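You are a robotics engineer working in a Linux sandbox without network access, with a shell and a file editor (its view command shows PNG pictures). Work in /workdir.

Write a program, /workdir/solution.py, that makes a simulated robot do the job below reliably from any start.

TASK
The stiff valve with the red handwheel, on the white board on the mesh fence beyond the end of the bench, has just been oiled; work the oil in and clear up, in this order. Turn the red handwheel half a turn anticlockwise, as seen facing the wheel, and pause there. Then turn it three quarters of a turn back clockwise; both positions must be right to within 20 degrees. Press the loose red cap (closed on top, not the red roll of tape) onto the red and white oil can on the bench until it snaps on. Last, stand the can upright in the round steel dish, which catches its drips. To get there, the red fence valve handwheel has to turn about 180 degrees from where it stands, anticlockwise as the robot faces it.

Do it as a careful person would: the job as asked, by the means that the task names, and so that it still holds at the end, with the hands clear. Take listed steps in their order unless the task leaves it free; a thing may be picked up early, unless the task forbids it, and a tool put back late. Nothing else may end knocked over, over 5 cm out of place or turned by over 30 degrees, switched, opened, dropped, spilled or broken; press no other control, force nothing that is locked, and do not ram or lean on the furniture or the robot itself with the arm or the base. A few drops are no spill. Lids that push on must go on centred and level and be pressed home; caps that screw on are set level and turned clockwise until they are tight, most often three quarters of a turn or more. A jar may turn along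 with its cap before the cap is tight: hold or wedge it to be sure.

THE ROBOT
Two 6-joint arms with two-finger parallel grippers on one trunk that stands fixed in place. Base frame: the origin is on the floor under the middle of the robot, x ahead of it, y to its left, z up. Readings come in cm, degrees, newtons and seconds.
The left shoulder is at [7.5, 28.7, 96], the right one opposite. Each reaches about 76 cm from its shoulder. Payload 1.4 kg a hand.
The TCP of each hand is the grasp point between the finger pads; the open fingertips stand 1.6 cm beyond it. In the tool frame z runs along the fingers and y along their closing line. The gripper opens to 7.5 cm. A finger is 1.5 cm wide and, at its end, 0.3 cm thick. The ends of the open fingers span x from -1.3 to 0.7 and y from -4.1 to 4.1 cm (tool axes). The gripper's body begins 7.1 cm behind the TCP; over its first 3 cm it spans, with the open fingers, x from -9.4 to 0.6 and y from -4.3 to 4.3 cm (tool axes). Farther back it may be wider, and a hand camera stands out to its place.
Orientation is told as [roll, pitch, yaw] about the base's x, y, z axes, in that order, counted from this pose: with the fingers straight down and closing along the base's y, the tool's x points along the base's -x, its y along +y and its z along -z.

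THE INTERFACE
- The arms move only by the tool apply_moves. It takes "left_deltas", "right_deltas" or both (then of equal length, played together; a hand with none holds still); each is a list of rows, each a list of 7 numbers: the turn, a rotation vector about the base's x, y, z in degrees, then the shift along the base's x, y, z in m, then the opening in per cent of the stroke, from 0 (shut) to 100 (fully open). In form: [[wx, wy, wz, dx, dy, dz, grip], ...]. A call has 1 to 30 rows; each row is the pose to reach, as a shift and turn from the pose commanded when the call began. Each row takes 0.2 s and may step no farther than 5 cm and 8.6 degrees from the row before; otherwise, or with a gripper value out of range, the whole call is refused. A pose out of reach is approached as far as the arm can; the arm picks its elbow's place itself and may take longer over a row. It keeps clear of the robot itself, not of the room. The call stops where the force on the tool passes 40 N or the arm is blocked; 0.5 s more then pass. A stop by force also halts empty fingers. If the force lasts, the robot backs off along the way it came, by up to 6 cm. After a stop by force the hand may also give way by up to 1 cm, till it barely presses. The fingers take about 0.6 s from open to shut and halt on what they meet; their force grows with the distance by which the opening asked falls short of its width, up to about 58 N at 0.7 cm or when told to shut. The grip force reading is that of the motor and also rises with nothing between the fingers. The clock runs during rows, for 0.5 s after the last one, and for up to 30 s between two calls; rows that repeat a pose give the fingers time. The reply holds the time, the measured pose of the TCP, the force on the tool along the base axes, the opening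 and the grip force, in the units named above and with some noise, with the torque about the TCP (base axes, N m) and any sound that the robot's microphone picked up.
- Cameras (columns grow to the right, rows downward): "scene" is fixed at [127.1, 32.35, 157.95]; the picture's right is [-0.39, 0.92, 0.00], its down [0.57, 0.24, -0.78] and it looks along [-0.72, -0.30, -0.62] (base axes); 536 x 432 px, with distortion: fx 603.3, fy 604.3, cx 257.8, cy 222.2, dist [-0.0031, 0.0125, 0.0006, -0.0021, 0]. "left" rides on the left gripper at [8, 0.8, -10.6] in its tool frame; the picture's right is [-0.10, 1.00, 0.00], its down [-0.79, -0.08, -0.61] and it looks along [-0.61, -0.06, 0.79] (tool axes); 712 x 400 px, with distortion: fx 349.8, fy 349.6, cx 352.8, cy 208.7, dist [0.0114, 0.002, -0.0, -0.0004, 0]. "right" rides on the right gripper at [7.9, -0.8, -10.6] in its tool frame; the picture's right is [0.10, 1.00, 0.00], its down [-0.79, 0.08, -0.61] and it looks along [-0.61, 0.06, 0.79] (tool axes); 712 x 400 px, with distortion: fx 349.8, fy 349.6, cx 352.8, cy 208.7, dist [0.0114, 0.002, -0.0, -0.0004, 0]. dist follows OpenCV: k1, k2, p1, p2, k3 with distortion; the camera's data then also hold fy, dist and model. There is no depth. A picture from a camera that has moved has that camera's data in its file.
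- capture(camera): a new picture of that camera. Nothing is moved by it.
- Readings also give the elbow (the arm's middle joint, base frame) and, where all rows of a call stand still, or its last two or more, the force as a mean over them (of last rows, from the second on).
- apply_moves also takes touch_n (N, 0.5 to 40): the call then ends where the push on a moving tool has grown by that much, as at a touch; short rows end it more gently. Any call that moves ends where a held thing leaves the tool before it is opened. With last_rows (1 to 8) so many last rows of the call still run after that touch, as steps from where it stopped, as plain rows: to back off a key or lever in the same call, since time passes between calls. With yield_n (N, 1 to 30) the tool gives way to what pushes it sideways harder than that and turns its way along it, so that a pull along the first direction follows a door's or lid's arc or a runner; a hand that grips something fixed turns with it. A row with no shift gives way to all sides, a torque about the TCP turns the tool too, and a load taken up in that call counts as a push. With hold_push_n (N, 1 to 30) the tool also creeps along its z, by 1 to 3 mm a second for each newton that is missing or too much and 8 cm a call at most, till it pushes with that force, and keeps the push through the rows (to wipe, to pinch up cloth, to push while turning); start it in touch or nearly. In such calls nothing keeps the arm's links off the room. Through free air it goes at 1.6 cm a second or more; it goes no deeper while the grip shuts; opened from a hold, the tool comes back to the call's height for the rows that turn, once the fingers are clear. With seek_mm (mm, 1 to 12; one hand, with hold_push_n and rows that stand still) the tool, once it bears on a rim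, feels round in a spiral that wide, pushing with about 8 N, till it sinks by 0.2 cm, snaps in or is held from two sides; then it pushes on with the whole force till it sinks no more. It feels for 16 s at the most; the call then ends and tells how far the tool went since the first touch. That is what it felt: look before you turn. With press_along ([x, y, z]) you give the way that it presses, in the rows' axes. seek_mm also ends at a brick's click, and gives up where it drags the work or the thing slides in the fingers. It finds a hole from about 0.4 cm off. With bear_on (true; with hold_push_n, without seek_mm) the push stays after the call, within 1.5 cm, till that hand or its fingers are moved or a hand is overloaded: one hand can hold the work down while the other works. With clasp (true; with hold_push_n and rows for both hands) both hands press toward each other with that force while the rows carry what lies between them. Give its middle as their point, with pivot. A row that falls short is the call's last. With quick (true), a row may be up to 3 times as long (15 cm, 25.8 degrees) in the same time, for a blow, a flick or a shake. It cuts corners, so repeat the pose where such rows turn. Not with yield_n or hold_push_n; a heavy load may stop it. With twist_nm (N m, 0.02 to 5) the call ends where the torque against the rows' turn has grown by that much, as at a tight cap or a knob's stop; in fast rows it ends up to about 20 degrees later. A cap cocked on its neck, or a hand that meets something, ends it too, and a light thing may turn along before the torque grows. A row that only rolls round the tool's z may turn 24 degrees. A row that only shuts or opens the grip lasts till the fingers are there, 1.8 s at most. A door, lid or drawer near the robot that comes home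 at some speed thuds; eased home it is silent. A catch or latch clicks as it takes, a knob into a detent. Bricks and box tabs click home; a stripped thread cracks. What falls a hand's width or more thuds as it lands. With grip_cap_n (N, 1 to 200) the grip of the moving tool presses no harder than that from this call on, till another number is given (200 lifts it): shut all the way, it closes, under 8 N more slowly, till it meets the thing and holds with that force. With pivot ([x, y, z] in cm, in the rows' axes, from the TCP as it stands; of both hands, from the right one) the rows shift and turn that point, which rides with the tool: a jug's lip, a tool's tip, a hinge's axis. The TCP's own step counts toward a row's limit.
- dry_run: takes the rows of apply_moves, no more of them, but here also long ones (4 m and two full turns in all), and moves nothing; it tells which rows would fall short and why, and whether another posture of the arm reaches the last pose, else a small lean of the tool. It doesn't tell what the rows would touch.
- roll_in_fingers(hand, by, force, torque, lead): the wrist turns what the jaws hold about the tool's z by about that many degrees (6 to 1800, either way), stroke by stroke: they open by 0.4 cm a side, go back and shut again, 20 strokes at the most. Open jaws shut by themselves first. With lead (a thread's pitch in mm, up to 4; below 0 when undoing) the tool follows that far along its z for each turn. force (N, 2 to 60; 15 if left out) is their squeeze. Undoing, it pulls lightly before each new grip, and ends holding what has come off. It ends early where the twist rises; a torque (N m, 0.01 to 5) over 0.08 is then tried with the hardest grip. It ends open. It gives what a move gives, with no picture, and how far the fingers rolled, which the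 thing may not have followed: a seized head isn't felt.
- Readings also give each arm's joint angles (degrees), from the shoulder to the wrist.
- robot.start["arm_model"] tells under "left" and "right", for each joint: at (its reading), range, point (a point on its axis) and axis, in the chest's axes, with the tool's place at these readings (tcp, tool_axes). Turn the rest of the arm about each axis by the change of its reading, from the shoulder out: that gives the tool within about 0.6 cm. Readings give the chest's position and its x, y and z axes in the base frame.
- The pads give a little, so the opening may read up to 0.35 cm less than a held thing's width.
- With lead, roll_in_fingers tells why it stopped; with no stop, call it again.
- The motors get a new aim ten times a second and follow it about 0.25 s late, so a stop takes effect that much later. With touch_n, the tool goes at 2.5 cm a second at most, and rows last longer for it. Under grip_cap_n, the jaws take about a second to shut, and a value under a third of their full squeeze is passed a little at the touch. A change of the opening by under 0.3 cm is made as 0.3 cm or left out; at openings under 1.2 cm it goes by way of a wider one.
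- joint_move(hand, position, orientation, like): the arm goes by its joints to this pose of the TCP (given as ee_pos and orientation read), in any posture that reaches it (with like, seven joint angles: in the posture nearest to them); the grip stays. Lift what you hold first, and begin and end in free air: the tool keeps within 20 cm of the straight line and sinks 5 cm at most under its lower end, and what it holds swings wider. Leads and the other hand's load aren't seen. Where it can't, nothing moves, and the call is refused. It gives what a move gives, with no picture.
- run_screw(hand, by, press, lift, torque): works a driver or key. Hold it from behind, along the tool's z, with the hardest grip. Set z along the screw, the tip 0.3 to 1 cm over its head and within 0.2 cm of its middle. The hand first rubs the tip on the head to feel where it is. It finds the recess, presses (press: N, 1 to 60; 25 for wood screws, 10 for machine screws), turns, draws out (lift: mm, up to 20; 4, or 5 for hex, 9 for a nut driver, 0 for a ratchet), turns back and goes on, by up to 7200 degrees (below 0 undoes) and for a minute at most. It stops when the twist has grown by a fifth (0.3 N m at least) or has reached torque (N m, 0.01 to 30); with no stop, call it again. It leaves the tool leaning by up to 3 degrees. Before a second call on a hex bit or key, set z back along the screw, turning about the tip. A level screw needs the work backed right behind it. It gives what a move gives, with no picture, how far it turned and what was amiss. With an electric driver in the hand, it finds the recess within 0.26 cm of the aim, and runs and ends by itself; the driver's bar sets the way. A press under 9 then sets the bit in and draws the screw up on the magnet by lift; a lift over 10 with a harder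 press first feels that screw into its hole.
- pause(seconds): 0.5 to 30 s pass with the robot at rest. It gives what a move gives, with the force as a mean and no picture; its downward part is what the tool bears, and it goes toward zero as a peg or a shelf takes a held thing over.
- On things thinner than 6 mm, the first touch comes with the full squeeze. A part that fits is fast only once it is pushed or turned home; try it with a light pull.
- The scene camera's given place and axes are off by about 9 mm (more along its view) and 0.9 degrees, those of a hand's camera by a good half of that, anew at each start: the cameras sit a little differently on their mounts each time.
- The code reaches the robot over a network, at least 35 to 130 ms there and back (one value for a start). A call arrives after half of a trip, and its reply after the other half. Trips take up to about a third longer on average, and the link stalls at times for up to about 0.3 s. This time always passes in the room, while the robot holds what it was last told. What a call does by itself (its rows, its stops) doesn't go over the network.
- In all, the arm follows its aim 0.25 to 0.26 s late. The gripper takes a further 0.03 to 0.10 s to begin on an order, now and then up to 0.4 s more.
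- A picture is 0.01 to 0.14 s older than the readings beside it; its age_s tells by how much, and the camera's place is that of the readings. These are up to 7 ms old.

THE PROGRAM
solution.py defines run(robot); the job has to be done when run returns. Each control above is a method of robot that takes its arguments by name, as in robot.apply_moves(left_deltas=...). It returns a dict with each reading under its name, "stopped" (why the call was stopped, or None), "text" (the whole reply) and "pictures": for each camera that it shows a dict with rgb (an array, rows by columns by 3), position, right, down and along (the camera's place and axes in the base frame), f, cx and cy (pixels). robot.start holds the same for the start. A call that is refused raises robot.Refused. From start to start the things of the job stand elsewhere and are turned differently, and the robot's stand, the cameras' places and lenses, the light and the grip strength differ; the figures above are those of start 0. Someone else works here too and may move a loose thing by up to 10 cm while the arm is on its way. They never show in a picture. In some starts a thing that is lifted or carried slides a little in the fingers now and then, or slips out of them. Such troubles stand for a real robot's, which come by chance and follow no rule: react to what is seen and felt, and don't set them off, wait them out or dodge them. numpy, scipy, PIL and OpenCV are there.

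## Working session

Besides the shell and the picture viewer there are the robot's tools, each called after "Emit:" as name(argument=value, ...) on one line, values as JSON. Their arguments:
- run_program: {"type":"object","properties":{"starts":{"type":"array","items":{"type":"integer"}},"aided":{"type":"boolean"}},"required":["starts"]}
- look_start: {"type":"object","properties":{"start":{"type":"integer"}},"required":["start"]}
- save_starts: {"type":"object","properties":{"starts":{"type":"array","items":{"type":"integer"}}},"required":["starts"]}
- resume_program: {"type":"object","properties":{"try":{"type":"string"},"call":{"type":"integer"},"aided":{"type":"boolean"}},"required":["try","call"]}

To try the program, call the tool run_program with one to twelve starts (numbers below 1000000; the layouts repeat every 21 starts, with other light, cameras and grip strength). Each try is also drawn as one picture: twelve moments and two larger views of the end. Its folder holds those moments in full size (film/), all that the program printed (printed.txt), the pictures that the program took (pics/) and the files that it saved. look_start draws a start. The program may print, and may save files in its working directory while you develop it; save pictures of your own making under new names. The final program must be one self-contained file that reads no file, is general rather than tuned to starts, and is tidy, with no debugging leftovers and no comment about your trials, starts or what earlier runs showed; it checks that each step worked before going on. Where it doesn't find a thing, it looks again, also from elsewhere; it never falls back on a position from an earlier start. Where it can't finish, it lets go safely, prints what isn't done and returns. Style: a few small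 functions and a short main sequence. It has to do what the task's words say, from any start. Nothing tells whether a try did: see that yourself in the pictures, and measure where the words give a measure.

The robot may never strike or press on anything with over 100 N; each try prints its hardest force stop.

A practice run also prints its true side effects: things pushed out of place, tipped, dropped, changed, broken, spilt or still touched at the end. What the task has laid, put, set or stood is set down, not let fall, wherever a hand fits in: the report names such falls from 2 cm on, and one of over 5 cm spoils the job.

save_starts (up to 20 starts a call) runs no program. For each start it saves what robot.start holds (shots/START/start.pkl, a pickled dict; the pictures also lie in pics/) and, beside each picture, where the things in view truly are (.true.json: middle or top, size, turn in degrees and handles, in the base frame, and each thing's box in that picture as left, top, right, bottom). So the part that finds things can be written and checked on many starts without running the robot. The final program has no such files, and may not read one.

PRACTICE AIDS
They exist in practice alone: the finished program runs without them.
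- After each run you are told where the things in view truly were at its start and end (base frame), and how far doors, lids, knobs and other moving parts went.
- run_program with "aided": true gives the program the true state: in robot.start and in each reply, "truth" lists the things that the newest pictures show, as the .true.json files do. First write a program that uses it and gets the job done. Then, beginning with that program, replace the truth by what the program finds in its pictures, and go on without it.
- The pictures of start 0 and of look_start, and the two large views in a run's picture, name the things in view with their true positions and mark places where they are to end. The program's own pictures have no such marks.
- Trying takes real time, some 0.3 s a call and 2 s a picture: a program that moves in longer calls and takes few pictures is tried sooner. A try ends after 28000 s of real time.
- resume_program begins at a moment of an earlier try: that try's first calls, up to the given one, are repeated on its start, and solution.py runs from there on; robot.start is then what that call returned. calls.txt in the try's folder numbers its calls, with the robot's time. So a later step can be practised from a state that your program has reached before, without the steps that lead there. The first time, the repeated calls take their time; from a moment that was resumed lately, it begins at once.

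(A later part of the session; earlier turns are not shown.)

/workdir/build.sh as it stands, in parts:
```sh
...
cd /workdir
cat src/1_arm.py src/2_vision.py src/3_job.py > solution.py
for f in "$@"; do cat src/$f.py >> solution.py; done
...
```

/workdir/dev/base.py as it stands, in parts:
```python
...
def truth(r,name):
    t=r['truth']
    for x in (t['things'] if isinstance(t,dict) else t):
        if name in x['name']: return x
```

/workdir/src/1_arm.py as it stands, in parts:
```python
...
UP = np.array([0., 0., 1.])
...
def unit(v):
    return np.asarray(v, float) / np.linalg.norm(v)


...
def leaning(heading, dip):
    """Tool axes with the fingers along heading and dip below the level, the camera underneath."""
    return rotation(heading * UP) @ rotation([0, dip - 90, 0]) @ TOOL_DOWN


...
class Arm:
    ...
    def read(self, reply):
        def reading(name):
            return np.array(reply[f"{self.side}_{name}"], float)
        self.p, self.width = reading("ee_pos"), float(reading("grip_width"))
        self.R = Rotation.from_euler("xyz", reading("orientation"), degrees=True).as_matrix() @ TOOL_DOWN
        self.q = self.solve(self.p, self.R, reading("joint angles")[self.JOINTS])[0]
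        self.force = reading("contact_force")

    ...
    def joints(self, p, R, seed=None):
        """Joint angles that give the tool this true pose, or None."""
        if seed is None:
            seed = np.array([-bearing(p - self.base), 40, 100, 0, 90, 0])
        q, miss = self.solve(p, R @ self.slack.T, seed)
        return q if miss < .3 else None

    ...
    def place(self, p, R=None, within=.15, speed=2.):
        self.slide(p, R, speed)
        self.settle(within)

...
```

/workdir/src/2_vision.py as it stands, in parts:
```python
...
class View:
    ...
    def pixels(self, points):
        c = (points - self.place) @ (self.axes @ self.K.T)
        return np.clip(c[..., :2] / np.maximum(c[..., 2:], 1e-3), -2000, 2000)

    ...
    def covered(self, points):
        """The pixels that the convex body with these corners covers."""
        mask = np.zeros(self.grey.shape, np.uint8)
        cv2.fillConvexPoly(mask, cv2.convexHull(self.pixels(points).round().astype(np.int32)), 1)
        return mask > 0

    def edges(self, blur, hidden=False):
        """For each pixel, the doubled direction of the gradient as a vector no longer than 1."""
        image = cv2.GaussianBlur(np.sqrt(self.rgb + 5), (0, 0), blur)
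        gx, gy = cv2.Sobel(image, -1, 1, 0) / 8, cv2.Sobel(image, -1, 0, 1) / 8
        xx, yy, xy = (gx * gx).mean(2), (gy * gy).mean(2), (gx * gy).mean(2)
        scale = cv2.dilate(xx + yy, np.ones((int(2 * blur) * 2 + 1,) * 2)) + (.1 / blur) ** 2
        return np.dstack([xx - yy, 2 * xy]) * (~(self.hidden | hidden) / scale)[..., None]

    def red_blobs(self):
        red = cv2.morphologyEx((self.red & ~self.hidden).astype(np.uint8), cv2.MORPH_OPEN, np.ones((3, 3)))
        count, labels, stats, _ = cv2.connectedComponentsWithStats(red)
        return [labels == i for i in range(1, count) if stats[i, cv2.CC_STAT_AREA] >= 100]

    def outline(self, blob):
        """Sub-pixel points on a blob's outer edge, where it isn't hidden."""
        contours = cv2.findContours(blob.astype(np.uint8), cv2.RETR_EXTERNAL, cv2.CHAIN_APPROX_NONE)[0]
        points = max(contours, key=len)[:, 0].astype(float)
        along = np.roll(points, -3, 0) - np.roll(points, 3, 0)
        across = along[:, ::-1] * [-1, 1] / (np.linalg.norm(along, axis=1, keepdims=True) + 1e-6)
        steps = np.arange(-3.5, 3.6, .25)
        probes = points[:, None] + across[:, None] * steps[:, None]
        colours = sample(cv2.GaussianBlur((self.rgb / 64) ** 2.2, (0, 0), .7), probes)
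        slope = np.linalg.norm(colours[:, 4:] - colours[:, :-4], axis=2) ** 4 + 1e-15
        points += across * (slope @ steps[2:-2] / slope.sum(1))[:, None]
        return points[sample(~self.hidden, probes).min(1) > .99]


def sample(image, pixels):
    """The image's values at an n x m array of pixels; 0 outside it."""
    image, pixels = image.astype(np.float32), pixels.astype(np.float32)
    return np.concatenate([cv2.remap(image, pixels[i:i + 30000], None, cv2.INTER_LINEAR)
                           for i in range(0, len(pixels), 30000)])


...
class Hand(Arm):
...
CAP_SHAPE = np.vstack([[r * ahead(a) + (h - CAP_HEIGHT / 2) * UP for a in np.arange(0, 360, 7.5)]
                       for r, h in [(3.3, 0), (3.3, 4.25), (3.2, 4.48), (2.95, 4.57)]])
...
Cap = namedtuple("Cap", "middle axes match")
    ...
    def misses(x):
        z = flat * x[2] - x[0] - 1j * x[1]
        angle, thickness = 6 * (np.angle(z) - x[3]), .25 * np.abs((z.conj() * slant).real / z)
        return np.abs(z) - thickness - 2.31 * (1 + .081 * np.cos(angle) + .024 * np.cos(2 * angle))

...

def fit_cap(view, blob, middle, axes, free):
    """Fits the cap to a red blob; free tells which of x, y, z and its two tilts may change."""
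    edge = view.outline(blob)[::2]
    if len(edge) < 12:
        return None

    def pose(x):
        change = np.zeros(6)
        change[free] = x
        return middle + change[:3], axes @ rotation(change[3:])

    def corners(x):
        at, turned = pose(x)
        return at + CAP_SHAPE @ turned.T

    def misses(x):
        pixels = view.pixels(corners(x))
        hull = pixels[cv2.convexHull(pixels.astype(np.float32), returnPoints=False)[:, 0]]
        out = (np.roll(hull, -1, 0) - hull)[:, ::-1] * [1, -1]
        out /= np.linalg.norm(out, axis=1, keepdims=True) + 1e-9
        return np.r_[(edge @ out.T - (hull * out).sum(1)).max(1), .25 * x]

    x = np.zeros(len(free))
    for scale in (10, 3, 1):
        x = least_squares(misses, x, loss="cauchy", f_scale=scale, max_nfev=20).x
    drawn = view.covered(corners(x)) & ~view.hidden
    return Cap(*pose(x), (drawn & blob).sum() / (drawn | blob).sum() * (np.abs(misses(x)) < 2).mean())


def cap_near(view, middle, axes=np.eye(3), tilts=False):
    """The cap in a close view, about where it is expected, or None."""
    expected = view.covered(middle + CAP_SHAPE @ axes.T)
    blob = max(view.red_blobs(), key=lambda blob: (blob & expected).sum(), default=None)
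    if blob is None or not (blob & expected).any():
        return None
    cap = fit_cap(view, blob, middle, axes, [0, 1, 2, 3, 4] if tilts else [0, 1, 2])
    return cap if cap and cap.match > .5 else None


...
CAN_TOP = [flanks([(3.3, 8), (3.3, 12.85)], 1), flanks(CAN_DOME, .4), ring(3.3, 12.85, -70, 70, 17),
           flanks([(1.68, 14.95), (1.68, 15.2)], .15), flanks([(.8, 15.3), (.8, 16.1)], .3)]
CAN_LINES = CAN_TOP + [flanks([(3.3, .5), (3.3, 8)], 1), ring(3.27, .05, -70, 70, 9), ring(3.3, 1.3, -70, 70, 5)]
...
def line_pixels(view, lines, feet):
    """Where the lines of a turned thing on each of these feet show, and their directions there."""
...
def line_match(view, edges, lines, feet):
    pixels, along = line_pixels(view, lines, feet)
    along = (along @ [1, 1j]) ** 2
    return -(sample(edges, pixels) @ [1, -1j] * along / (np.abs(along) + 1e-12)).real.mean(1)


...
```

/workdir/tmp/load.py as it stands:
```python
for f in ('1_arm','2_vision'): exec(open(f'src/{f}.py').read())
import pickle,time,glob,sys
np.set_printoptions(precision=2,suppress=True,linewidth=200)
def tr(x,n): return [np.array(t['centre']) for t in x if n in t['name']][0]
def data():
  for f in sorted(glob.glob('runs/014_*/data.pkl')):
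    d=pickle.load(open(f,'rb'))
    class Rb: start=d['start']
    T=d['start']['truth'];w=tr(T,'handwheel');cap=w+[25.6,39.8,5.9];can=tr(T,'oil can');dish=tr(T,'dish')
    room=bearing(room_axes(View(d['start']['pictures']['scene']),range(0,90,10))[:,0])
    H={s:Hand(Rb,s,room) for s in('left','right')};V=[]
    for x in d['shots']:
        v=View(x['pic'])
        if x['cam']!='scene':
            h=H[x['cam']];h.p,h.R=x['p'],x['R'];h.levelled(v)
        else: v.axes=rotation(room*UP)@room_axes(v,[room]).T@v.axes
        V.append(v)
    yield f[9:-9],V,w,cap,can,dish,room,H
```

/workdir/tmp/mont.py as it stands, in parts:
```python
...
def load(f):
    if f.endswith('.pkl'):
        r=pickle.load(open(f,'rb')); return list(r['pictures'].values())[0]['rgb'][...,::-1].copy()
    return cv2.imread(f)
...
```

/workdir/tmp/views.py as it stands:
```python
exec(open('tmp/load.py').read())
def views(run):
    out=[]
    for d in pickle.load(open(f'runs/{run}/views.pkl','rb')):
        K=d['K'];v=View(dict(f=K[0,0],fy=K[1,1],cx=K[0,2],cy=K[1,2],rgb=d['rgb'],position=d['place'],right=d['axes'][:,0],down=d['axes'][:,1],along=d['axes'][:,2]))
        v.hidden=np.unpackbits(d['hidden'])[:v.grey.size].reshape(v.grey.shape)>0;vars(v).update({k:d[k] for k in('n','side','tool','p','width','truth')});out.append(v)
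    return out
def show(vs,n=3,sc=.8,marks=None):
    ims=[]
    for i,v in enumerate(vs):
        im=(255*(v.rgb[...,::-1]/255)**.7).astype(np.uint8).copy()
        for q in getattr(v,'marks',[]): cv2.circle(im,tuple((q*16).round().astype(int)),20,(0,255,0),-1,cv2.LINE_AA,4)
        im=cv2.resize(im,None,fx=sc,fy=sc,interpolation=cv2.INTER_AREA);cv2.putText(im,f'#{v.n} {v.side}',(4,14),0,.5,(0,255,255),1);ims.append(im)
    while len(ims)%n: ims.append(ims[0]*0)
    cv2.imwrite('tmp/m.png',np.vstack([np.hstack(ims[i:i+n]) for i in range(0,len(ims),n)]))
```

```bash
cd /workdir; for s in 0 4; do echo == $s; cut -c1-230 runs/016_start$s/log.txt | head -48; done
```

```text
== 0
   8.0 #7 find cap -> [70.32 -1.79 74.3 ]  | can=[57.3, 8.3, 80.1] dish=[47.7, 17.3, 74.1]
   8.0 #7 find can -> [57.47  8.55 72.  ]  | can=[57.3, 8.3, 80.1] dish=[47.7, 17.3, 74.1]
   8.0 #7 find dish -> [47.72 17.3  72.  ]  | can=[57.3, 8.3, 80.1] dish=[47.7, 17.3, 74.1]
   8.0 #7 bench_edge -> None  | 
   8.0 #7 bench_edge -> [64.73 -7.51 72.  ]  | 
   8.0 #7 plan_capping -> (right, Grasp(h24 dip35 z0.4), None)  | 
  14.5 #11 find cap -> [70.93 -2.09 74.3 ]  | cap=[70.0, -2.1, 74.3] can=[57.3, 8.3, 80.1] dish=[47.7, 17.3, 74.1]
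  14.5 #11 find can -> [57.84  8.2  72.  ]  | cap=[70.0, -2.1, 74.3] can=[57.3, 8.3, 80.1] dish=[47.7, 17.3, 74.1]
  18.8 #14 cap_near -> Cap([70.67 -2.19 73.98] tilt[0. 0.] m0.93)  | cap=[70.0, -2.1, 74.3]
  19.8 #16 cap_near -> Cap([70.75 -2.08 74.  ] tilt[0. 0.] m0.85)  | cap=[70.0, -2.1, 74.3]
  27.7 #23 grip -> None | r p[70.33 -2.34 74.1 ] w6.51 F[1.4 0.7 0.1] trim[ 0.  -1.   1.  -0.8  0.7  0.2] | cap=[70.0, -2.1, 74.3] can=[57.3, 8.3, 80.1]
  27.7 #23 take -> None | r p[70.33 -2.34 74.1 ] w6.51 F[1.4 0.7 0.1] trim[ 0.  -1.   1.  -0.8  0.7  0.2] | cap=[70.0, -2.1, 74.3] can=[57.3, 8.3, 80.1]
  31.0 #26 cap_near -> Cap([67.   -3.73 93.83] tilt[0.41 0.2 ] m0.91)  | cap=[66.5, -3.7, 93.9]
  33.6 #30 find can -> [58.   8.5 72. ]  | cap=[49.3, 1.8, 93.8] can=[57.3, 8.3, 80.1] dish=[47.7, 17.3, 74.1]
  35.5 #32 can_near -> [58.39  8.93 71.11]  | can=[57.3, 8.3, 80.1]
  40.5 #37 cap_near -> Cap([58.45  8.83 91.12] tilt[0.2  0.41] m0.87)  | cap=[58.1, 8.7, 91.3]
  40.5 #37 can_near -> None  | can=[57.3, 8.3, 80.1]
  42.4 #40 cap_near -> None  | cap=[58.1, 8.7, 88.9]
  42.4 #40 seat_cap RAISED Failed('the cap is not in the hand')
  43.9 #41 set_down RAISED Failed("the right arm can't reach [67.  1. 95.]")
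  47.5 #46 find cap -> None  | cap=[35.2, -9.4, 105.2] can=[57.3, 8.3, 80.1] dish=[47.7, 17.3, 74.1]
  47.5 #46 find can -> [57.48  8.56 72.  ]  | cap=[35.2, -9.4, 105.2] can=[57.3, 8.3, 80.1] dish=[47.7, 17.3, 74.1]
  47.5 #46 find dish -> [47.75 17.31 72.  ]  | cap=[35.2, -9.4, 105.2] can=[57.3, 8.3, 80.1] dish=[47.7, 17.3, 74.1]
  52.5 #48 set_down RAISED Failed("the right arm can't reach [69. -3. 95.]")
  55.5 #53 find cap -> None  | cap=[35.0, -9.7, 105.3] can=[57.3, 8.3, 80.1] dish=[47.7, 17.3, 74.1]
  55.5 #53 find can -> [57.77  8.52 72.  ]  | cap=[35.0, -9.7, 105.3] can=[57.3, 8.3, 80.1] dish=[47.7, 17.3, 74.1]
  55.5 #53 find dish -> [47.72 17.28 72.  ]  | cap=[35.0, -9.7, 105.3] can=[57.3, 8.3, 80.1] dish=[47.7, 17.3, 74.1]
  60.4 #55 set_down RAISED Failed("the right arm can't reach [68. -3. 95.]")
  63.3 #60 find cap -> None  | cap=[34.9, -9.9, 105.1] can=[57.3, 8.3, 80.1] dish=[47.7, 17.3, 74.1]
  63.3 #60 find can -> [57.64  8.64 72.  ]  | cap=[34.9, -9.9, 105.1] can=[57.3, 8.3, 80.1] dish=[47.7, 17.3, 74.1]
  63.3 #60 find dish -> [47.71 17.26 72.  ]  | cap=[34.9, -9.9, 105.1] can=[57.3, 8.3, 80.1] dish=[47.7, 17.3, 74.1]
  68.1 #62 set_down RAISED Failed("the right arm can't reach [68. -3. 95.]")
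  71.1 #67 find cap -> None  | cap=[34.9, -9.9, 105.3] can=[57.3, 8.3, 80.1] dish=[47.7, 17.3, 74.1]
  71.1 #67 find can -> [57.4   8.36 72.  ]  | cap=[34.9, -9.9, 105.3] can=[57.3, 8.3, 80.1] dish=[47.7, 17.3, 74.1]
  71.1 #67 find dish -> [47.54 17.25 72.  ]  | cap=[34.9, -9.9, 105.3] can=[57.3, 8.3, 80.1] dish=[47.7, 17.3, 74.1]
  75.9 #69 set_down RAISED Failed("the right arm can't reach [69. -3. 95.]")
  78.9 #74 find cap -> None  | cap=[34.9, -9.9, 105.4] can=[57.3, 8.3, 80.1] dish=[47.7, 17.3, 74.1]
  78.9 #74 find can -> [57.41  8.26 72.  ]  | cap=[34.9, -9.9, 105.4] can=[57.3, 8.3, 80.1] dish=[47.7, 17.3, 74.1]
  78.9 #74 find dish -> [47.58 17.28 72.  ]  | cap=[34.9, -9.9, 105.4] can=[57.3, 8.3, 80.1] dish=[47.7, 17.3, 74.1]
  83.7 #76 set_down RAISED Failed("the right arm can't reach [69. -3. 95.]")
  86.6 #81 find cap -> None  | cap=[34.9, -9.9, 105.2] can=[57.3, 8.3, 80.1] dish=[47.7, 17.3, 74.1]
  86.6 #81 find can -> [57.49  8.55 72.  ]  | cap=[34.9, -9.9, 105.2] can=[57.3, 8.3, 80.1] dish=[47.7, 17.3, 74.1]
  86.6 #81 find dish -> [47.84 17.26 72.  ]  | cap=[34.9, -9.9, 105.2] can=[57.3, 8.3, 80.1] dish=[47.7, 17.3, 74.1]
  91.5 #83 set_down RAISED Failed("the right arm can't reach [69. -3. 95.]")
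  94.4 #88 find cap -> None  | cap=[34.9, -9.9, 105.2] can=[57.3, 8.3, 80.1] dish=[47.7, 17.3, 74.1]
  94.4 #88 find can -> [57.61  8.54 72.  ]  | cap=[34.9, -9.9, 105.2] can=[57.3, 8.3, 80.1] dish=[47.7, 17.3, 74.1]
  94.4 #88 find dish -> [47.74 17.3  72.  ]  | cap=[34.9, -9.9, 105.2] can=[57.3, 8.3, 80.1] dish=[47.7, 17.3, 74.1]
  99.2 #90 set_down RAISED Failed("the right arm can't reach [68. -3. 95.]")
== 4
   7.7 #7 find cap -> [70.81  6.3  74.3 ]  | can=[65.1, 11.2, 80.1] dish=[53.1, 36.3, 74.1]
   7.7 #7 find can -> [65.54 11.78 72.  ]  | can=[65.1, 11.2, 80.1] dish=[53.1, 36.3, 74.1]
   7.7 #7 find dish -> [53.01 36.74 72.  ]  | can=[65.1, 11.2, 80.1] dish=[53.1, 36.3, 74.1]
   7.7 #7 bench_edge -> None  | 
   7.7 #7 bench_edge -> [65.17  0.62 72.  ]  | 
   7.7 #7 plan_capping -> (left, Grasp(h-10 dip35 z0.9), [59.54 22.28 72.  ])  | 
  16.1 #11 find can -> [65.92 12.33 72.  ]  | cap=[70.0, 4.9, 74.3] can=[65.1, 11.2, 80.1] dish=[53.1, 36.3, 74.1]
  19.5 #14 can_near -> [67.5  10.75 70.45]  | can=[65.1, 11.2, 80.1]
  21.9 #17 can_near -> [68.23 10.13 71.32]  | can=[65.1, 11.2, 80.1]
  27.6 #21 grip -> None | l p[67.97 10.26 82.59] w6.19 F[-0.6  0.6  1.8] trim[ 0.2  0.8 -0.7  0.8  0.1  0.3] | cap=[70.0, 4.9, 74.3] can=[65.1, 11.1, 80.1]
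  27.6 #21 take -> None | l p[67.97 10.26 82.59] w6.19 F[-0.6  0.6  1.8] trim[ 0.2  0.8 -0.7  0.8  0.1  0.3] | cap=[70.0, 4.9, 74.3] can=[65.1, 11.1, 80.1]
  32.2 #26 lift_can -> None  | can=[64.8, 11.0, 81.9]
  42.9 #38 sink -> time_s: 42.9
left_ee_pos: [61.51, 21.32, 82.63]
left_orienta | l p[61.51 21.32 82.63] w6.19 F[ 1.3 -1.2 -0.6] trim[-0.2  0.6  0.2 -0.9 -0.1 -0.2] | cap=[70.0, 4.9, 74.3] can=[58.6, 21.6, 80.1]
  45.2 #40 grip -> None | l p[61.46 21.19 82.56] w7.49 F[ 3.5  0.3 -1.5] trim[0. 0. 0. 0. 0. 0.] | cap=[70.0, 4.9, 74.3] can=[58.7, 21.7, 80.1]
  48.4 #42 withdraw -> None | l p[56.91 22.05 94.16] w7.49 F[-2.6  0.  -3.2] trim[0. 0. 0. 0. 0. 0.] | cap=[70.0, 4.9, 74.3] can=[58.7, 21.7, 80.1]
  48.4 #42 set_down -> None | l p[56.91 22.05 94.16] w7.49 F[-2.6  0.  -3.2] trim[0. 0. 0. 0. 0. 0.] | can=[58.7, 21.7, 80.1] dish=[53.1, 36.3, 74.1]
  51.9 #47 find cap -> [70.43  5.7  74.3 ]  | cap=[70.0, 4.9, 74.3] can=[58.7, 21.7, 80.1] dish=[53.1, 36.3, 74.1]
  51.9 #47 find can -> [59.1 22.5 72. ]  | cap=[70.0, 4.9, 74.3] can=[58.7, 21.7, 80.1] dish=[53.1, 36.3, 74.1]
  51.9 #47 find dish -> [53.43 36.76 72.  ]  | cap=[70.0, 4.9, 74.3] can=[58.7, 21.7, 80.1] dish=[53.1, 36.3, 74.1]
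  51.9 #47 bench_edge -> None  | 
  51.9 #47 bench_edge -> [65.5   0.73 72.  ]  | 
  51.9 #47 plan_capping -> (right, Grasp(h29 dip17 z0.4), None)  | 
  61.6 #51 find cap -> [70.54  5.52 74.3 ]  | cap=[70.0, 4.9, 74.3] can=[58.7, 21.7, 80.1] dish=[53.1, 36.3, 74.1]
  61.6 #51 find can -> [59. 22. 72.]  | cap=[70.0, 4.9, 74.3] can=[58.7, 21.7, 80.1] dish=[53.1, 36.3, 74.1]
  65.2 #53 cap_near -> Cap([70.18  5.74 75.88] tilt[0. 0.] m0.90)  | cap=[70.0, 4.9, 74.3]
  66.8 #56 cap_near -> None  | cap=[70.0, 4.9, 74.3]
  66.8 #56 take RAISED Failed('the cap is not where it was')
  68.3 #57 grip -> None | r p[66.4   3.71 76.93] w7.49 F[-6.1 -3.9  3.5] trim[ 0.1  0.6 -0.4  0.2  0.3  0.2] | cap=[70.0, 4.9, 74.3] can=[58.7, 21.7, 80.1]
  72.1 #59 withdraw -> None | r p[62.49  1.45 93.3 ] w7.49 F[ 4.7  2.9 -3.4] trim[ 0.1  0.6 -0.4  0.2  0.3  0.2] | cap=[70.0, 4.9, 74.3] can=[58.7, 21.7, 80.1]
  75.6 #64 find cap -> [70.26  5.69 74.3 ]  | cap=[70.0, 4.9, 74.3] can=[58.7, 21.7, 80.1] dish=[53.1, 36.3, 74.1]
  75.6 #64 find can -> [58.98 22.36 72.  ]  | cap=[70.0, 4.9, 74.3] can=[58.7, 21.7, 80.1] dish=[53.1, 36.3, 74.1]
  75.6 #64 find dish -> [53.29 36.8  72.  ]  | cap=[70.0, 4.9, 74.3] can=[58.7, 21.7, 80.1] dish=[53.1, 36.3, 74.1]
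  75.6 #64 bench_edge -> None  | 
  75.6 #64 bench_edge -> [65.33  0.72 72.  ]  | 
  75.6 #64 plan_capping -> (right, Grasp(h29 dip17 z0.4), None)  | 
  85.1 #68 find cap -> [70.34  5.34 74.3 ]  | cap=[70.0, 4.9, 74.3] can=[58.7, 21.7, 80.1] dish=[53.1, 36.3, 74.1]
  85.1 #68 find can -> [59.18 21.88 72.  ]  | cap=[70.0, 4.9, 74.3] can=[58.7, 21.7, 80.1] dish=[53.1, 36.3, 74.1]
  88.6 #70 cap_near -> Cap([70.23  5.75 75.95] tilt[0. 0.] m0.86)  | cap=[70.0, 4.9, 74.3]
  90.3 #73 cap_near -> None  | cap=[70.0, 4.9, 74.3]
  90.3 #73 take RAISED Failed('the cap is not where it was')
  91.8 #74 grip -> None | r p[66.41  3.61 76.99] w7.49 F[-5.7 -3.6  3.1] trim[-0.1  0.6 -0.5  0.5  0.4  0.2] | cap=[70.0, 4.9, 74.3] can=[58.7, 21.7, 80.1]
  95.6 #76 withdraw -> None | r p[62.62  1.31 93.26] w7.49 F[ 0.9  1.  -3. ] trim[-0.1  0.6 -0.5  0.5  0.4  0.2] | cap=[70.0, 4.9, 74.3] can=[58.7, 21.7, 80.1]
  99.1 #81 find cap -> [70.18  5.83 74.3 ]  | cap=[70.0, 4.9, 74.3] can=[58.7, 21.7, 80.1] dish=[53.1, 36.3, 74.1]
  99.1 #81 find can -> [58.9  22.47 72.  ]  | cap=[70.0, 4.9, 74.3] can=[58.7, 21.7, 80.1] dish=[53.1, 36.3, 74.1]
  99.1 #81 find dish -> [52.99 36.78 72.  ]  | cap=[70.0, 4.9, 74.3] can=[58.7, 21.7, 80.1] dish=[53.1, 36.3, 74.1]
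  99.1 #81 bench_edge -> None  | 
```

```bash
cd /workdir; cat > tmp/t18.py <<'E'
exec(open('tmp/views.py').read())
out=[]
for run,ns in (('016_start1',[76,80,40]),('016_start0',[16,37,40]),('016_start4',[14,17,53,56]),('016_start5',[17,41])):
    vs=views(run)
    for n in ns:
        v=[v for v in vs if v.n==n][0]
        v.marks=[]
        for b in v.red_blobs(): v.marks+=list(v.outline(b)[::6])
        v.rgb[v.hidden]*=.5
        out.append(v)
show(out,3,.8)
E
python tmp/t18.py
```

```text
(no output)
```

View /workdir/tmp/m.png

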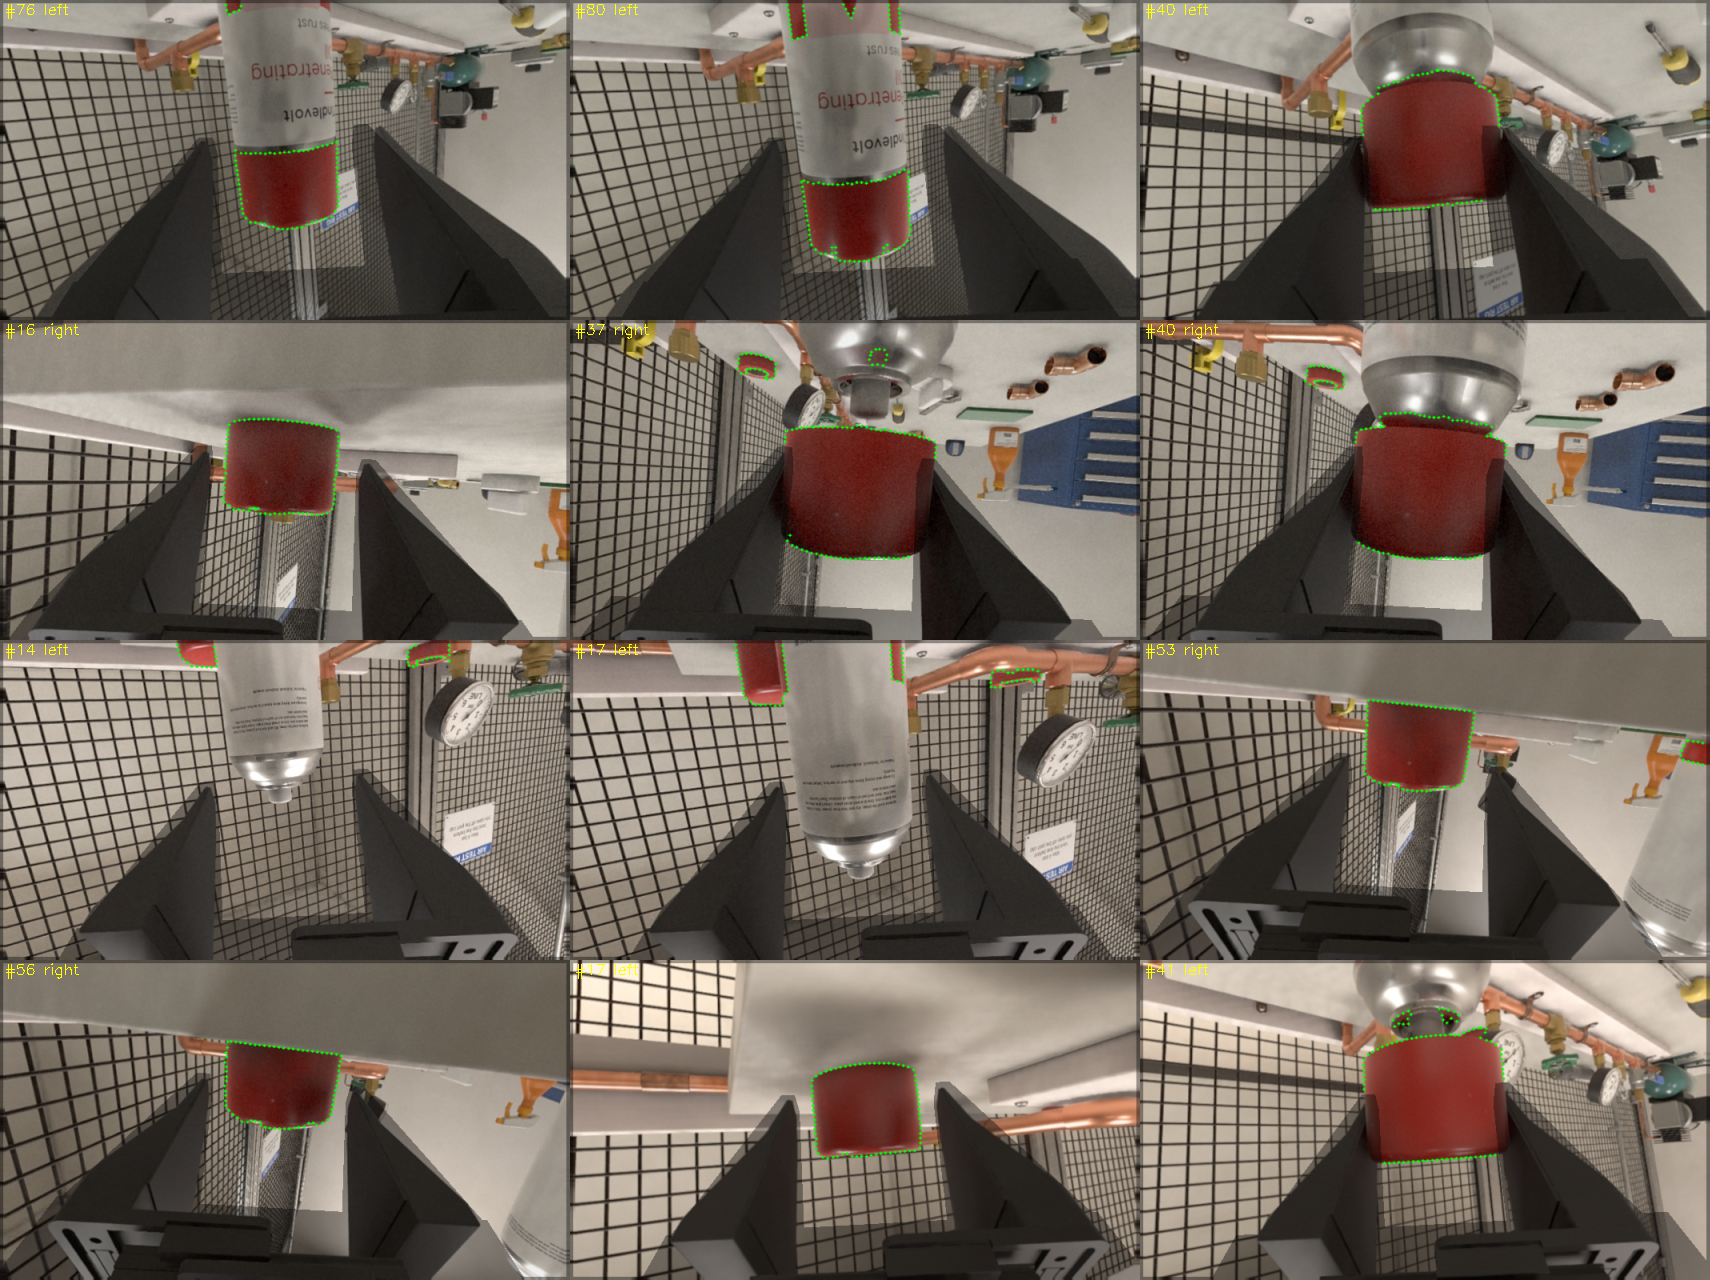

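```bash
cd /workdir; cat > tmp/t18.py <<'E'
exec(open('tmp/views.py').read())
out=[]
for run,n,foot in (('016_start4',14,[67.5,10.75,70.45]),('016_start4',17,[68.23,10.13,71.32]),('016_start0',32,[58.39,8.93,71.11]),('016_start1',29,[63.7,31.61,72.34]),('016_start1',37,[64.09,31.75,72.39]),('016_start5',33,[63.77,26.79,70.59])):
    vs=views(run)
    v=[v for v in vs if v.n==n][0]
    v.marks=line_pixels(v,CAN_LINES,np.array([foot]))[0][0]
    print(run,n,v.p,v.place,line_match(v,v.edges(1),CAN_TOP,np.array([foot])), v.truth['can']['centre'])
    out.append(v)
show(out,2,1.1)
E
python tmp/t18.py; grep -v "find\|bench\|grip\|withdraw" runs/016_start4/log.txt | cut -c1-200 | tail -22
```

```text
016_start4 14 [59.94 13.54 85.89] [47.72 18.05 82.81] [0.37] [65.1, 11.2, 80.1]
016_start4 17 [63.33 12.01 82.15] [51.13 16.58 79.1 ] [0.31] [65.1, 11.2, 80.1]
016_start0 32 [49.59  1.78 93.42] [39.97 -6.2  92.86] [0.49] [57.3, 8.3, 80.1]
016_start1 29 [53.36 31.08 95.96] [40.3  31.55 98.34] [0.43] [64.4, 31.3, 80.1]
016_start1 37 [63.43 31.29 92.28] [50.36 31.71 94.63] [0.25] [64.4, 31.3, 80.1]
016_start5 33 [53.06 26.67 95.42] [39.82 27.83 97.06] [0.43] [62.3, 26.4, 80.1]
  90.3 #73 cap_near -> None  | cap=[70.0, 4.9, 74.3]
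  90.3 #73 take RAISED Failed('the cap is not where it was')
  99.1 #81 plan_capping -> (right, Grasp(h29 dip17 z0.4), None)  | 
 111.9 #87 cap_near -> Cap([70.24  5.75 75.95] tilt[0. 0.] m0.87)  | cap=[70.0, 4.9, 74.3]
 113.5 #90 cap_near -> None  | cap=[70.0, 4.9, 74.3]
 113.5 #90 take RAISED Failed('the cap is not where it was')
 122.3 #98 plan_capping -> (right, Grasp(h29 dip17 z0.4), None)  | 
 135.1 #104 cap_near -> Cap([70.13  5.71 75.89] tilt[0. 0.] m0.90)  | cap=[70.0, 4.9, 74.3]
 136.7 #107 cap_near -> None  | cap=[70.0, 4.9, 74.3]
 136.7 #107 take RAISED Failed('the cap is not where it was')
 145.5 #115 plan_capping -> (right, Grasp(h29 dip17 z0.4), None)  | 
 158.7 #121 cap_near -> Cap([70.37  5.85 76.01] tilt[0. 0.] m0.87)  | cap=[70.0, 4.9, 74.3]
 160.3 #124 cap_near -> Cap([72.5   6.71 76.94] tilt[0. 0.] m0.50)  | cap=[70.0, 4.9, 74.3]
 160.3 #124 take RAISED Failed("the right arm can't reach [72.  7. 77.]")
 169.1 #132 plan_capping -> (right, Grasp(h29 dip17 z0.4), None)  | 
 182.0 #138 cap_near -> Cap([70.45  5.88 76.08] tilt[0. 0.] m0.77)  | cap=[70.0, 4.9, 74.3]
 183.7 #141 cap_near -> None  | cap=[70.0, 4.9, 74.3]
 183.7 #141 take RAISED Failed('the cap is not where it was')
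 192.4 #149 plan_capping -> (right, Grasp(h29 dip17 z0.4), None)  | 
 205.7 #155 cap_near -> Cap([70.23  5.73 75.98] tilt[0. 0.] m0.89)  | cap=[70.0, 4.9, 74.3]
 208.0 #159 cap_near -> None  | cap=[70.0, 4.9, 74.3]
 208.0 #159 take RAISED Failed('the cap is not where it was')
```

View /workdir/tmp/m.png

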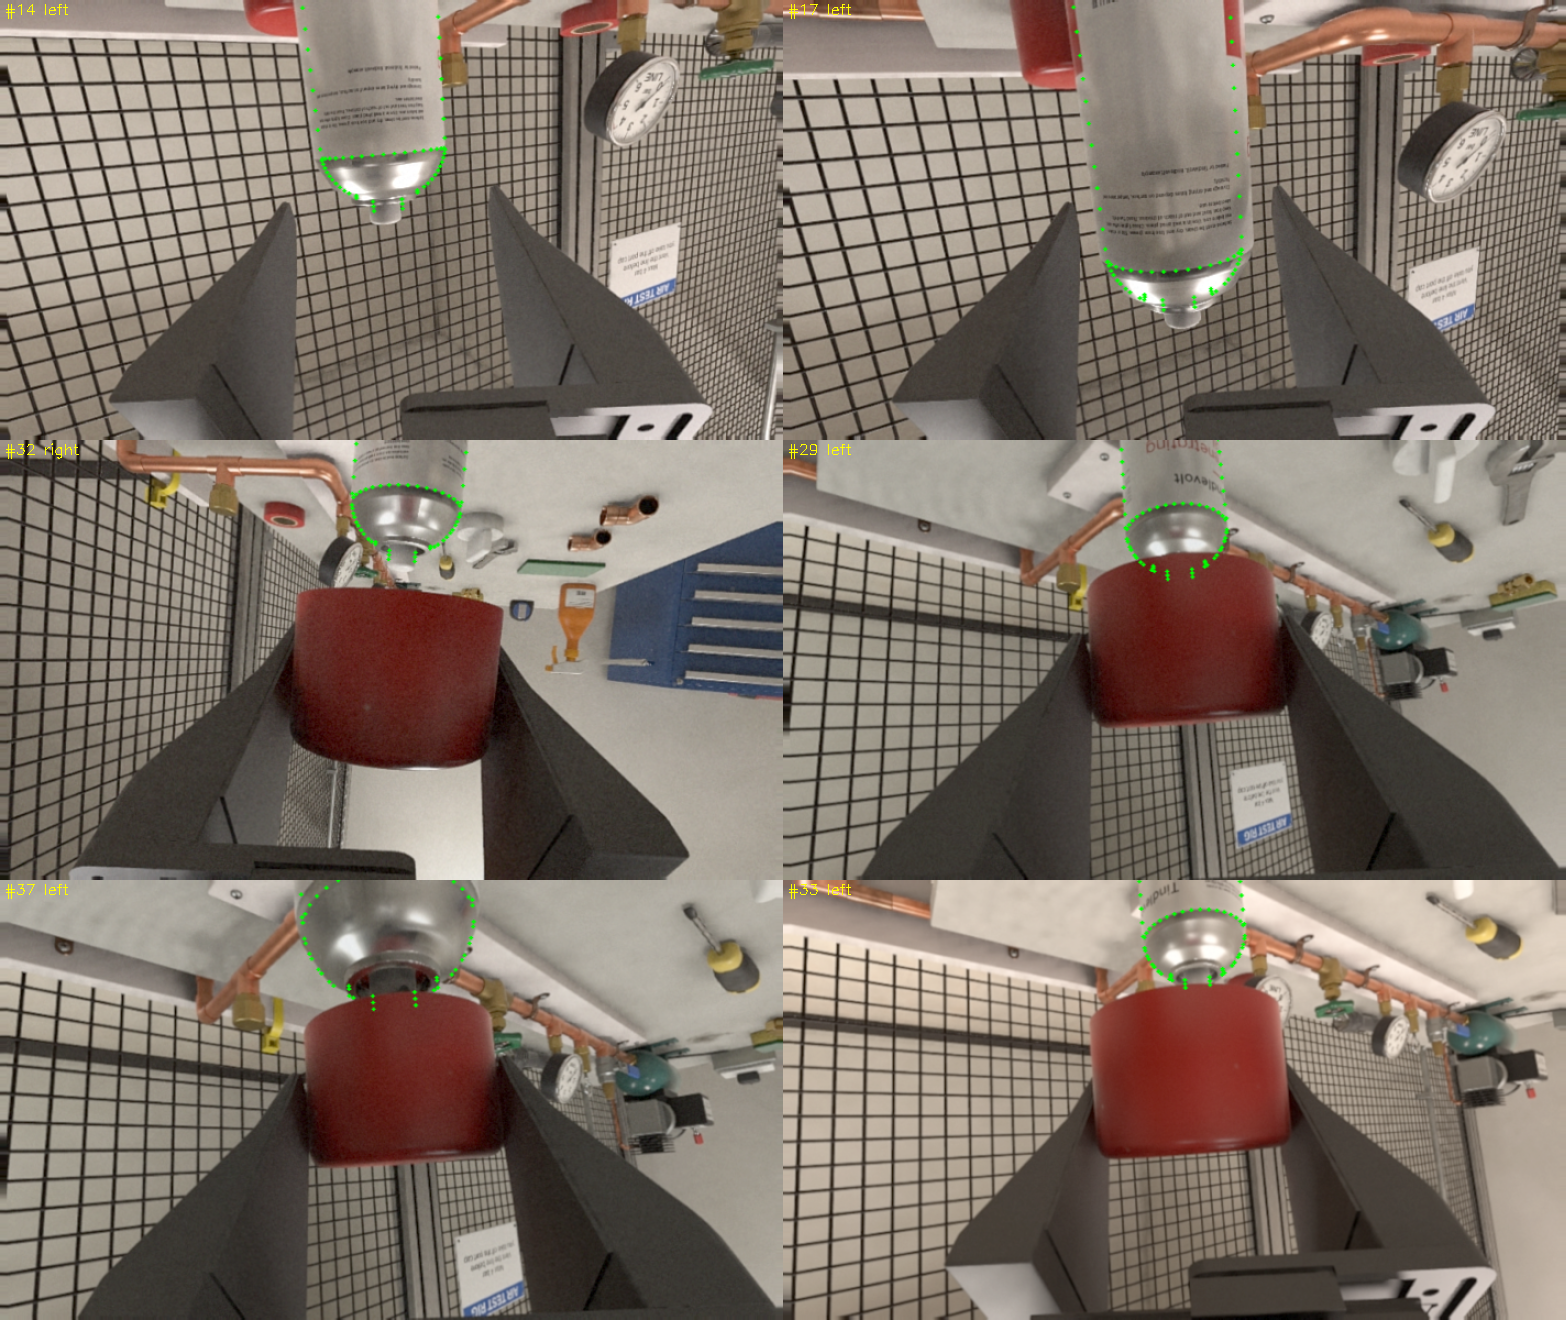

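```bash
cd /workdir; python - <<'E'
s=open('src/2_vision.py').read()
s=s.replace('''    def outline(self, blob):
        """Sub-pixel points on a blob's outer edge, where it isn't hidden."""''','''    def outline(self, blob, skip=(0, 0)):
        """Sub-pixel points on a blob's outer edge, where it isn't hidden and doesn't face along skip."""''')
s=s.replace("return points[sample(~self.hidden, probes).min(1) > .99]","return points[(sample(~self.hidden, probes).min(1) > .99) & (across @ skip < .4)]")
s=s.replace('''def fit_cap(view, blob, middle, axes, free):
    """Fits the cap to a red blob; free tells which of x, y, z and its two tilts may change."""
    edge = view.outline(blob)[::2]
''','''def fit_cap(view, blob, middle, axes, free, rim=True):
    """Fits the cap to a red blob; free tells which of x, y, z and its two tilts may change.

    Without rim its lower edge is left out, which the can may hide or mirror."""
    edge = view.outline(blob, unit(view.pixels(middle - UP) - view.pixels(middle)) * (not rim))[::2]
''')
s=s.replace('''    drawn = view.covered(corners(x)) & ~view.hidden
    return Cap(*pose(x), (drawn & blob).sum() / (drawn | blob).sum() * (np.abs(misses(x)) < 2).mean())
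''','''    drawn, lowest = view.covered(corners(x)), corners(x)[:48]
    counted = ~view.hidden & (rim | ~view.covered(np.vstack([lowest - 1.5 * UP, lowest + UP])))
    overlap = (drawn & blob)[counted].sum() / max((drawn | blob)[counted].sum(), 1)
    return Cap(*pose(x), overlap * (np.abs(misses(x)) < 2).mean())
''')
s=s.replace("cap = fit_cap(view, blob, middle, axes, [0, 1, 2, 3, 4] if tilts else [0, 1, 2])","cap = fit_cap(view, blob, middle, axes, [0, 1, 2, 3, 4] if tilts else [0, 1, 2], rim=tilts)")
open('src/2_vision.py','w').write(s)
E
cat > tmp/t19.py <<'E'
exec(open('tmp/views.py').read())
for run in ('016_start1','016_start0','016_start4','016_start5'):
    for v in views(run)[:22]:
        if 'cap' not in v.truth: continue
        c=np.array(v.truth['cap']['centre'])
        if np.linalg.norm(c-v.p)>9: continue
        exp=view_e=v.covered(c+CAP_SHAPE);bl=v.red_blobs()
        if not bl: continue
        b=max(bl,key=lambda b:(b&exp).sum())
        r=[fit_cap(v,b,c,np.eye(3),[0,1,2],rim) for rim in (True,False)]
        print(run,v.n,v.side,'w%.1f'%v.width,'camz %.1f'%(v.place[2]-c[2]),*[f'{x.middle-c} m{x.match:.2f}' if x else None for x in r])
E
python tmp/t19.py
```

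```text
016_start1 14 left w7.5 camz 5.3 [-1.36  0.11  0.9 ] m0.95 [-1.16  0.05  0.9 ] m0.95
016_start1 17 left w7.5 camz 3.9 [-1.39  0.05  0.94] m0.95 [-1.21 -0.01  0.97] m0.96
016_start1 22 left w6.4 camz 4.3 [-1.25  0.21  1.17] m0.85 [-1.48  0.24  1.17] m0.95
016_start1 25 left w6.4 camz 4.1 [-1.16  0.46  1.08] m0.95 [-1.21  0.45  1.08] m0.92
016_start1 29 left w6.4 camz 3.8 [-1.28  0.43  1.02] m0.98 [-1.34  0.44  1.01] m0.98
016_start1 37 left w6.4 camz 3.9 [-1.33  0.46  1.15] m0.97 [-1.4   0.46  1.13] m0.95
016_start1 40 left w6.4 camz 3.4 [-2.24  0.55  1.03] m0.61 [-1.47  0.34  1.02] m0.95
016_start1 44 left w6.4 camz 4.7 [-0.67  0.03  0.85] m0.72 [-1.37  0.25  0.91] m0.84
016_start1 76 left w7.5 camz -4.2 [-1.47  0.4   0.65] m0.50 [-1.52  0.4   0.58] m0.89
016_start1 80 left w7.5 camz -5.6 [-1.53  0.17  0.66] m0.44 [-1.56  0.17  0.63] m0.77
016_start0 14 right w7.5 camz 2.4 [ 0.67 -0.09 -0.32] m0.93 [ 0.82 -0.02 -0.27] m0.93
016_start0 16 right w7.5 camz -0.0 [ 0.75  0.02 -0.3 ] m0.85 [ 0.8   0.04 -0.24] m0.82
016_start0 26 right w6.5 camz -0.7 [ 0.5  -0.03 -0.05] m0.91 [ 0.5  -0.03 -0.05] m0.87
016_start0 30 right w6.5 camz -0.8 [ 0.42  0.08 -0.21] m0.88 [ 0.35 -0.01 -0.24] m0.90
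016_start0 32 right w6.5 camz -0.9 [ 0.52 -0.03 -0.25] m0.91 [ 0.48 -0.07 -0.27] m0.88
016_start0 37 right w6.5 camz -0.8 [ 0.35  0.13 -0.16] m0.87 [ 0.27  0.05 -0.2 ] m0.90
016_start0 40 right w6.5 camz -0.8 [-0.14 -0.44 -0.34] m0.63 [ 0.26  0.14 -0.13] m0.86
016_start0 46 right w6.5 camz 4.4 [ 0.79  1.04 -0.13] m0.55 [-0.29 -0.72  0.14] m0.85
016_start0 53 right w6.5 camz 4.3 [ 0.82  1.13 -0.25] m0.55 [-0.3  -0.64  0.02] m0.86
016_start0 60 right w6.5 camz 4.5 [ 0.74  1.25 -0.15] m0.51 [-0.39 -0.54  0.14] m0.88
016_start0 67 right w6.5 camz 4.4 [ 0.79  1.11 -0.18] m0.54 [-0.32 -0.68  0.11] m0.87
016_start4 53 right w7.5 camz -0.7 [0.18 0.84 1.58] m0.90 [0.18 0.84 1.58] m0.90
016_start4 56 right w7.5 camz -1.5 [2.68 1.83 2.7 ] m0.47 [0.05 0.85 1.55] m0.78
016_start4 70 right w7.5 camz -0.8 [0.23 0.85 1.65] m0.86 [0.1  0.77 1.55] m0.85
016_start4 73 right w7.5 camz -1.4 [2.28 1.64 2.48] m0.49 [-0.01  0.77  1.49] m0.77
016_start5 14 left w7.5 camz 4.7 [ 0.79  0.14 -0.7 ] m0.95 [ 1.    0.08 -0.69] m0.96
016_start5 17 left w7.5 camz 1.8 [ 0.82  0.15 -0.67] m0.71 [ 0.93  0.12 -0.54] m0.88
016_start5 27 left w6.4 camz 1.8 [ 0.68  0.29 -0.41] m0.95 [ 0.76  0.27 -0.41] m0.98
016_start5 30 left w6.4 camz 1.5 [ 0.54  0.27 -0.61] m0.88 [ 0.65  0.25 -0.6 ] m0.94
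016_start5 33 left w6.4 camz 1.6 [ 0.61  0.27 -0.61] m0.89 [ 0.68  0.27 -0.61] m0.94
016_start5 41 left w6.4 camz 1.8 [ 0.56  0.43 -0.5 ] m0.87 [ 0.6   0.43 -0.5 ] m0.93
016_start5 44 left w6.4 camz 1.4 [ 0.3   0.57 -0.66] m0.70 [ 0.65  0.45 -0.65] m0.97
016_start5 48 left w6.4 camz 2.3 [ 0.63  0.2  -0.52] m0.94 [ 0.59  0.2  -0.54] m0.97
016_start5 80 left w7.5 camz 8.2 [ 0.69  0.37 -0.6 ] m0.93 [ 0.94  0.37 -0.65] m0.95
016_start5 83 left w7.5 camz 5.7 [ 0.67  0.33 -0.65] m0.94 [ 0.84  0.32 -0.65] m0.96
```

```bash
cd /workdir; cat > tmp/t20.py <<'E'
exec(open('tmp/load.py').read());exec(open('src/3_job.py').read())
for name,V,w,cap,can,dish,room,H in data(): break
h=H['left'];h.slack=np.eye(3);print(h.base,h.low,h.high)
for z in (83,90):
  for sw in (0,25,-25):
    print('z',z,'swerve',sw)
    for L in (28,32,36,40,44,50,56,62,66,70):
        p=h.base*[1,1,0]+[L,0,z]
        print('  L',L,''.join('#' if h.joints(p,leaning(sw,d)) is not None else '.' for d in range(0,80,5)))
E
python tmp/t20.py | pr -3 -t -w 120
```

```text
[ 6.02 30.01 91.91] [-148.  -88.    2.	z 83 swerve -25				z 90 swerve 25
z 83 swerve 0				  L 28 .....###########			  L 28 ...#############
  L 28 .......#########			  L 32 ...#############			  L 32 ..##############
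  L 32 ....############			  L 36 ...#############			  L 36 .###############
  L 36 ....############			  L 40 ..##############			  L 40 .###############
  L 40 ...#############			  L 44 ..##############			  L 44 ################
  L 44 ..##############			  L 50 .###############			  L 50 ################
  L 50 .###############			  L 56 ###############.			  L 56 ##############..
  L 56 ###############.			  L 62 ############....			  L 62 ###########.....
  L 62 ############....			  L 66 ##########......			  L 66 #########.......
  L 66 ##########......			  L 70 #######.........			  L 70 ######..........
  L 70 ########........			z 90 swerve 0				z 90 swerve -25
z 83 swerve 25				  L 28 .....###########			  L 28 ...#############
  L 28 .....###########			  L 32 ...#############			  L 32 ..##############
  L 32 ...#############			  L 36 ..##############			  L 36 .###############
  L 36 ...#############			  L 40 .###############			  L 40 .###############
  L 40 ..##############			  L 44 .###############			  L 44 ################
  L 44 ..##############			  L 50 ################			  L 50 ################
  L 50 .###############			  L 56 ##############..			  L 56 ##############..
  L 56 ###############.			  L 62 ###########.....			  L 62 ###########.....
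  L 62 ############....			  L 66 #########.......			  L 66 #########.......
  L 66 ##########......			  L 70 #######.........			  L 70 ######..........
  L 70 #######.........
```

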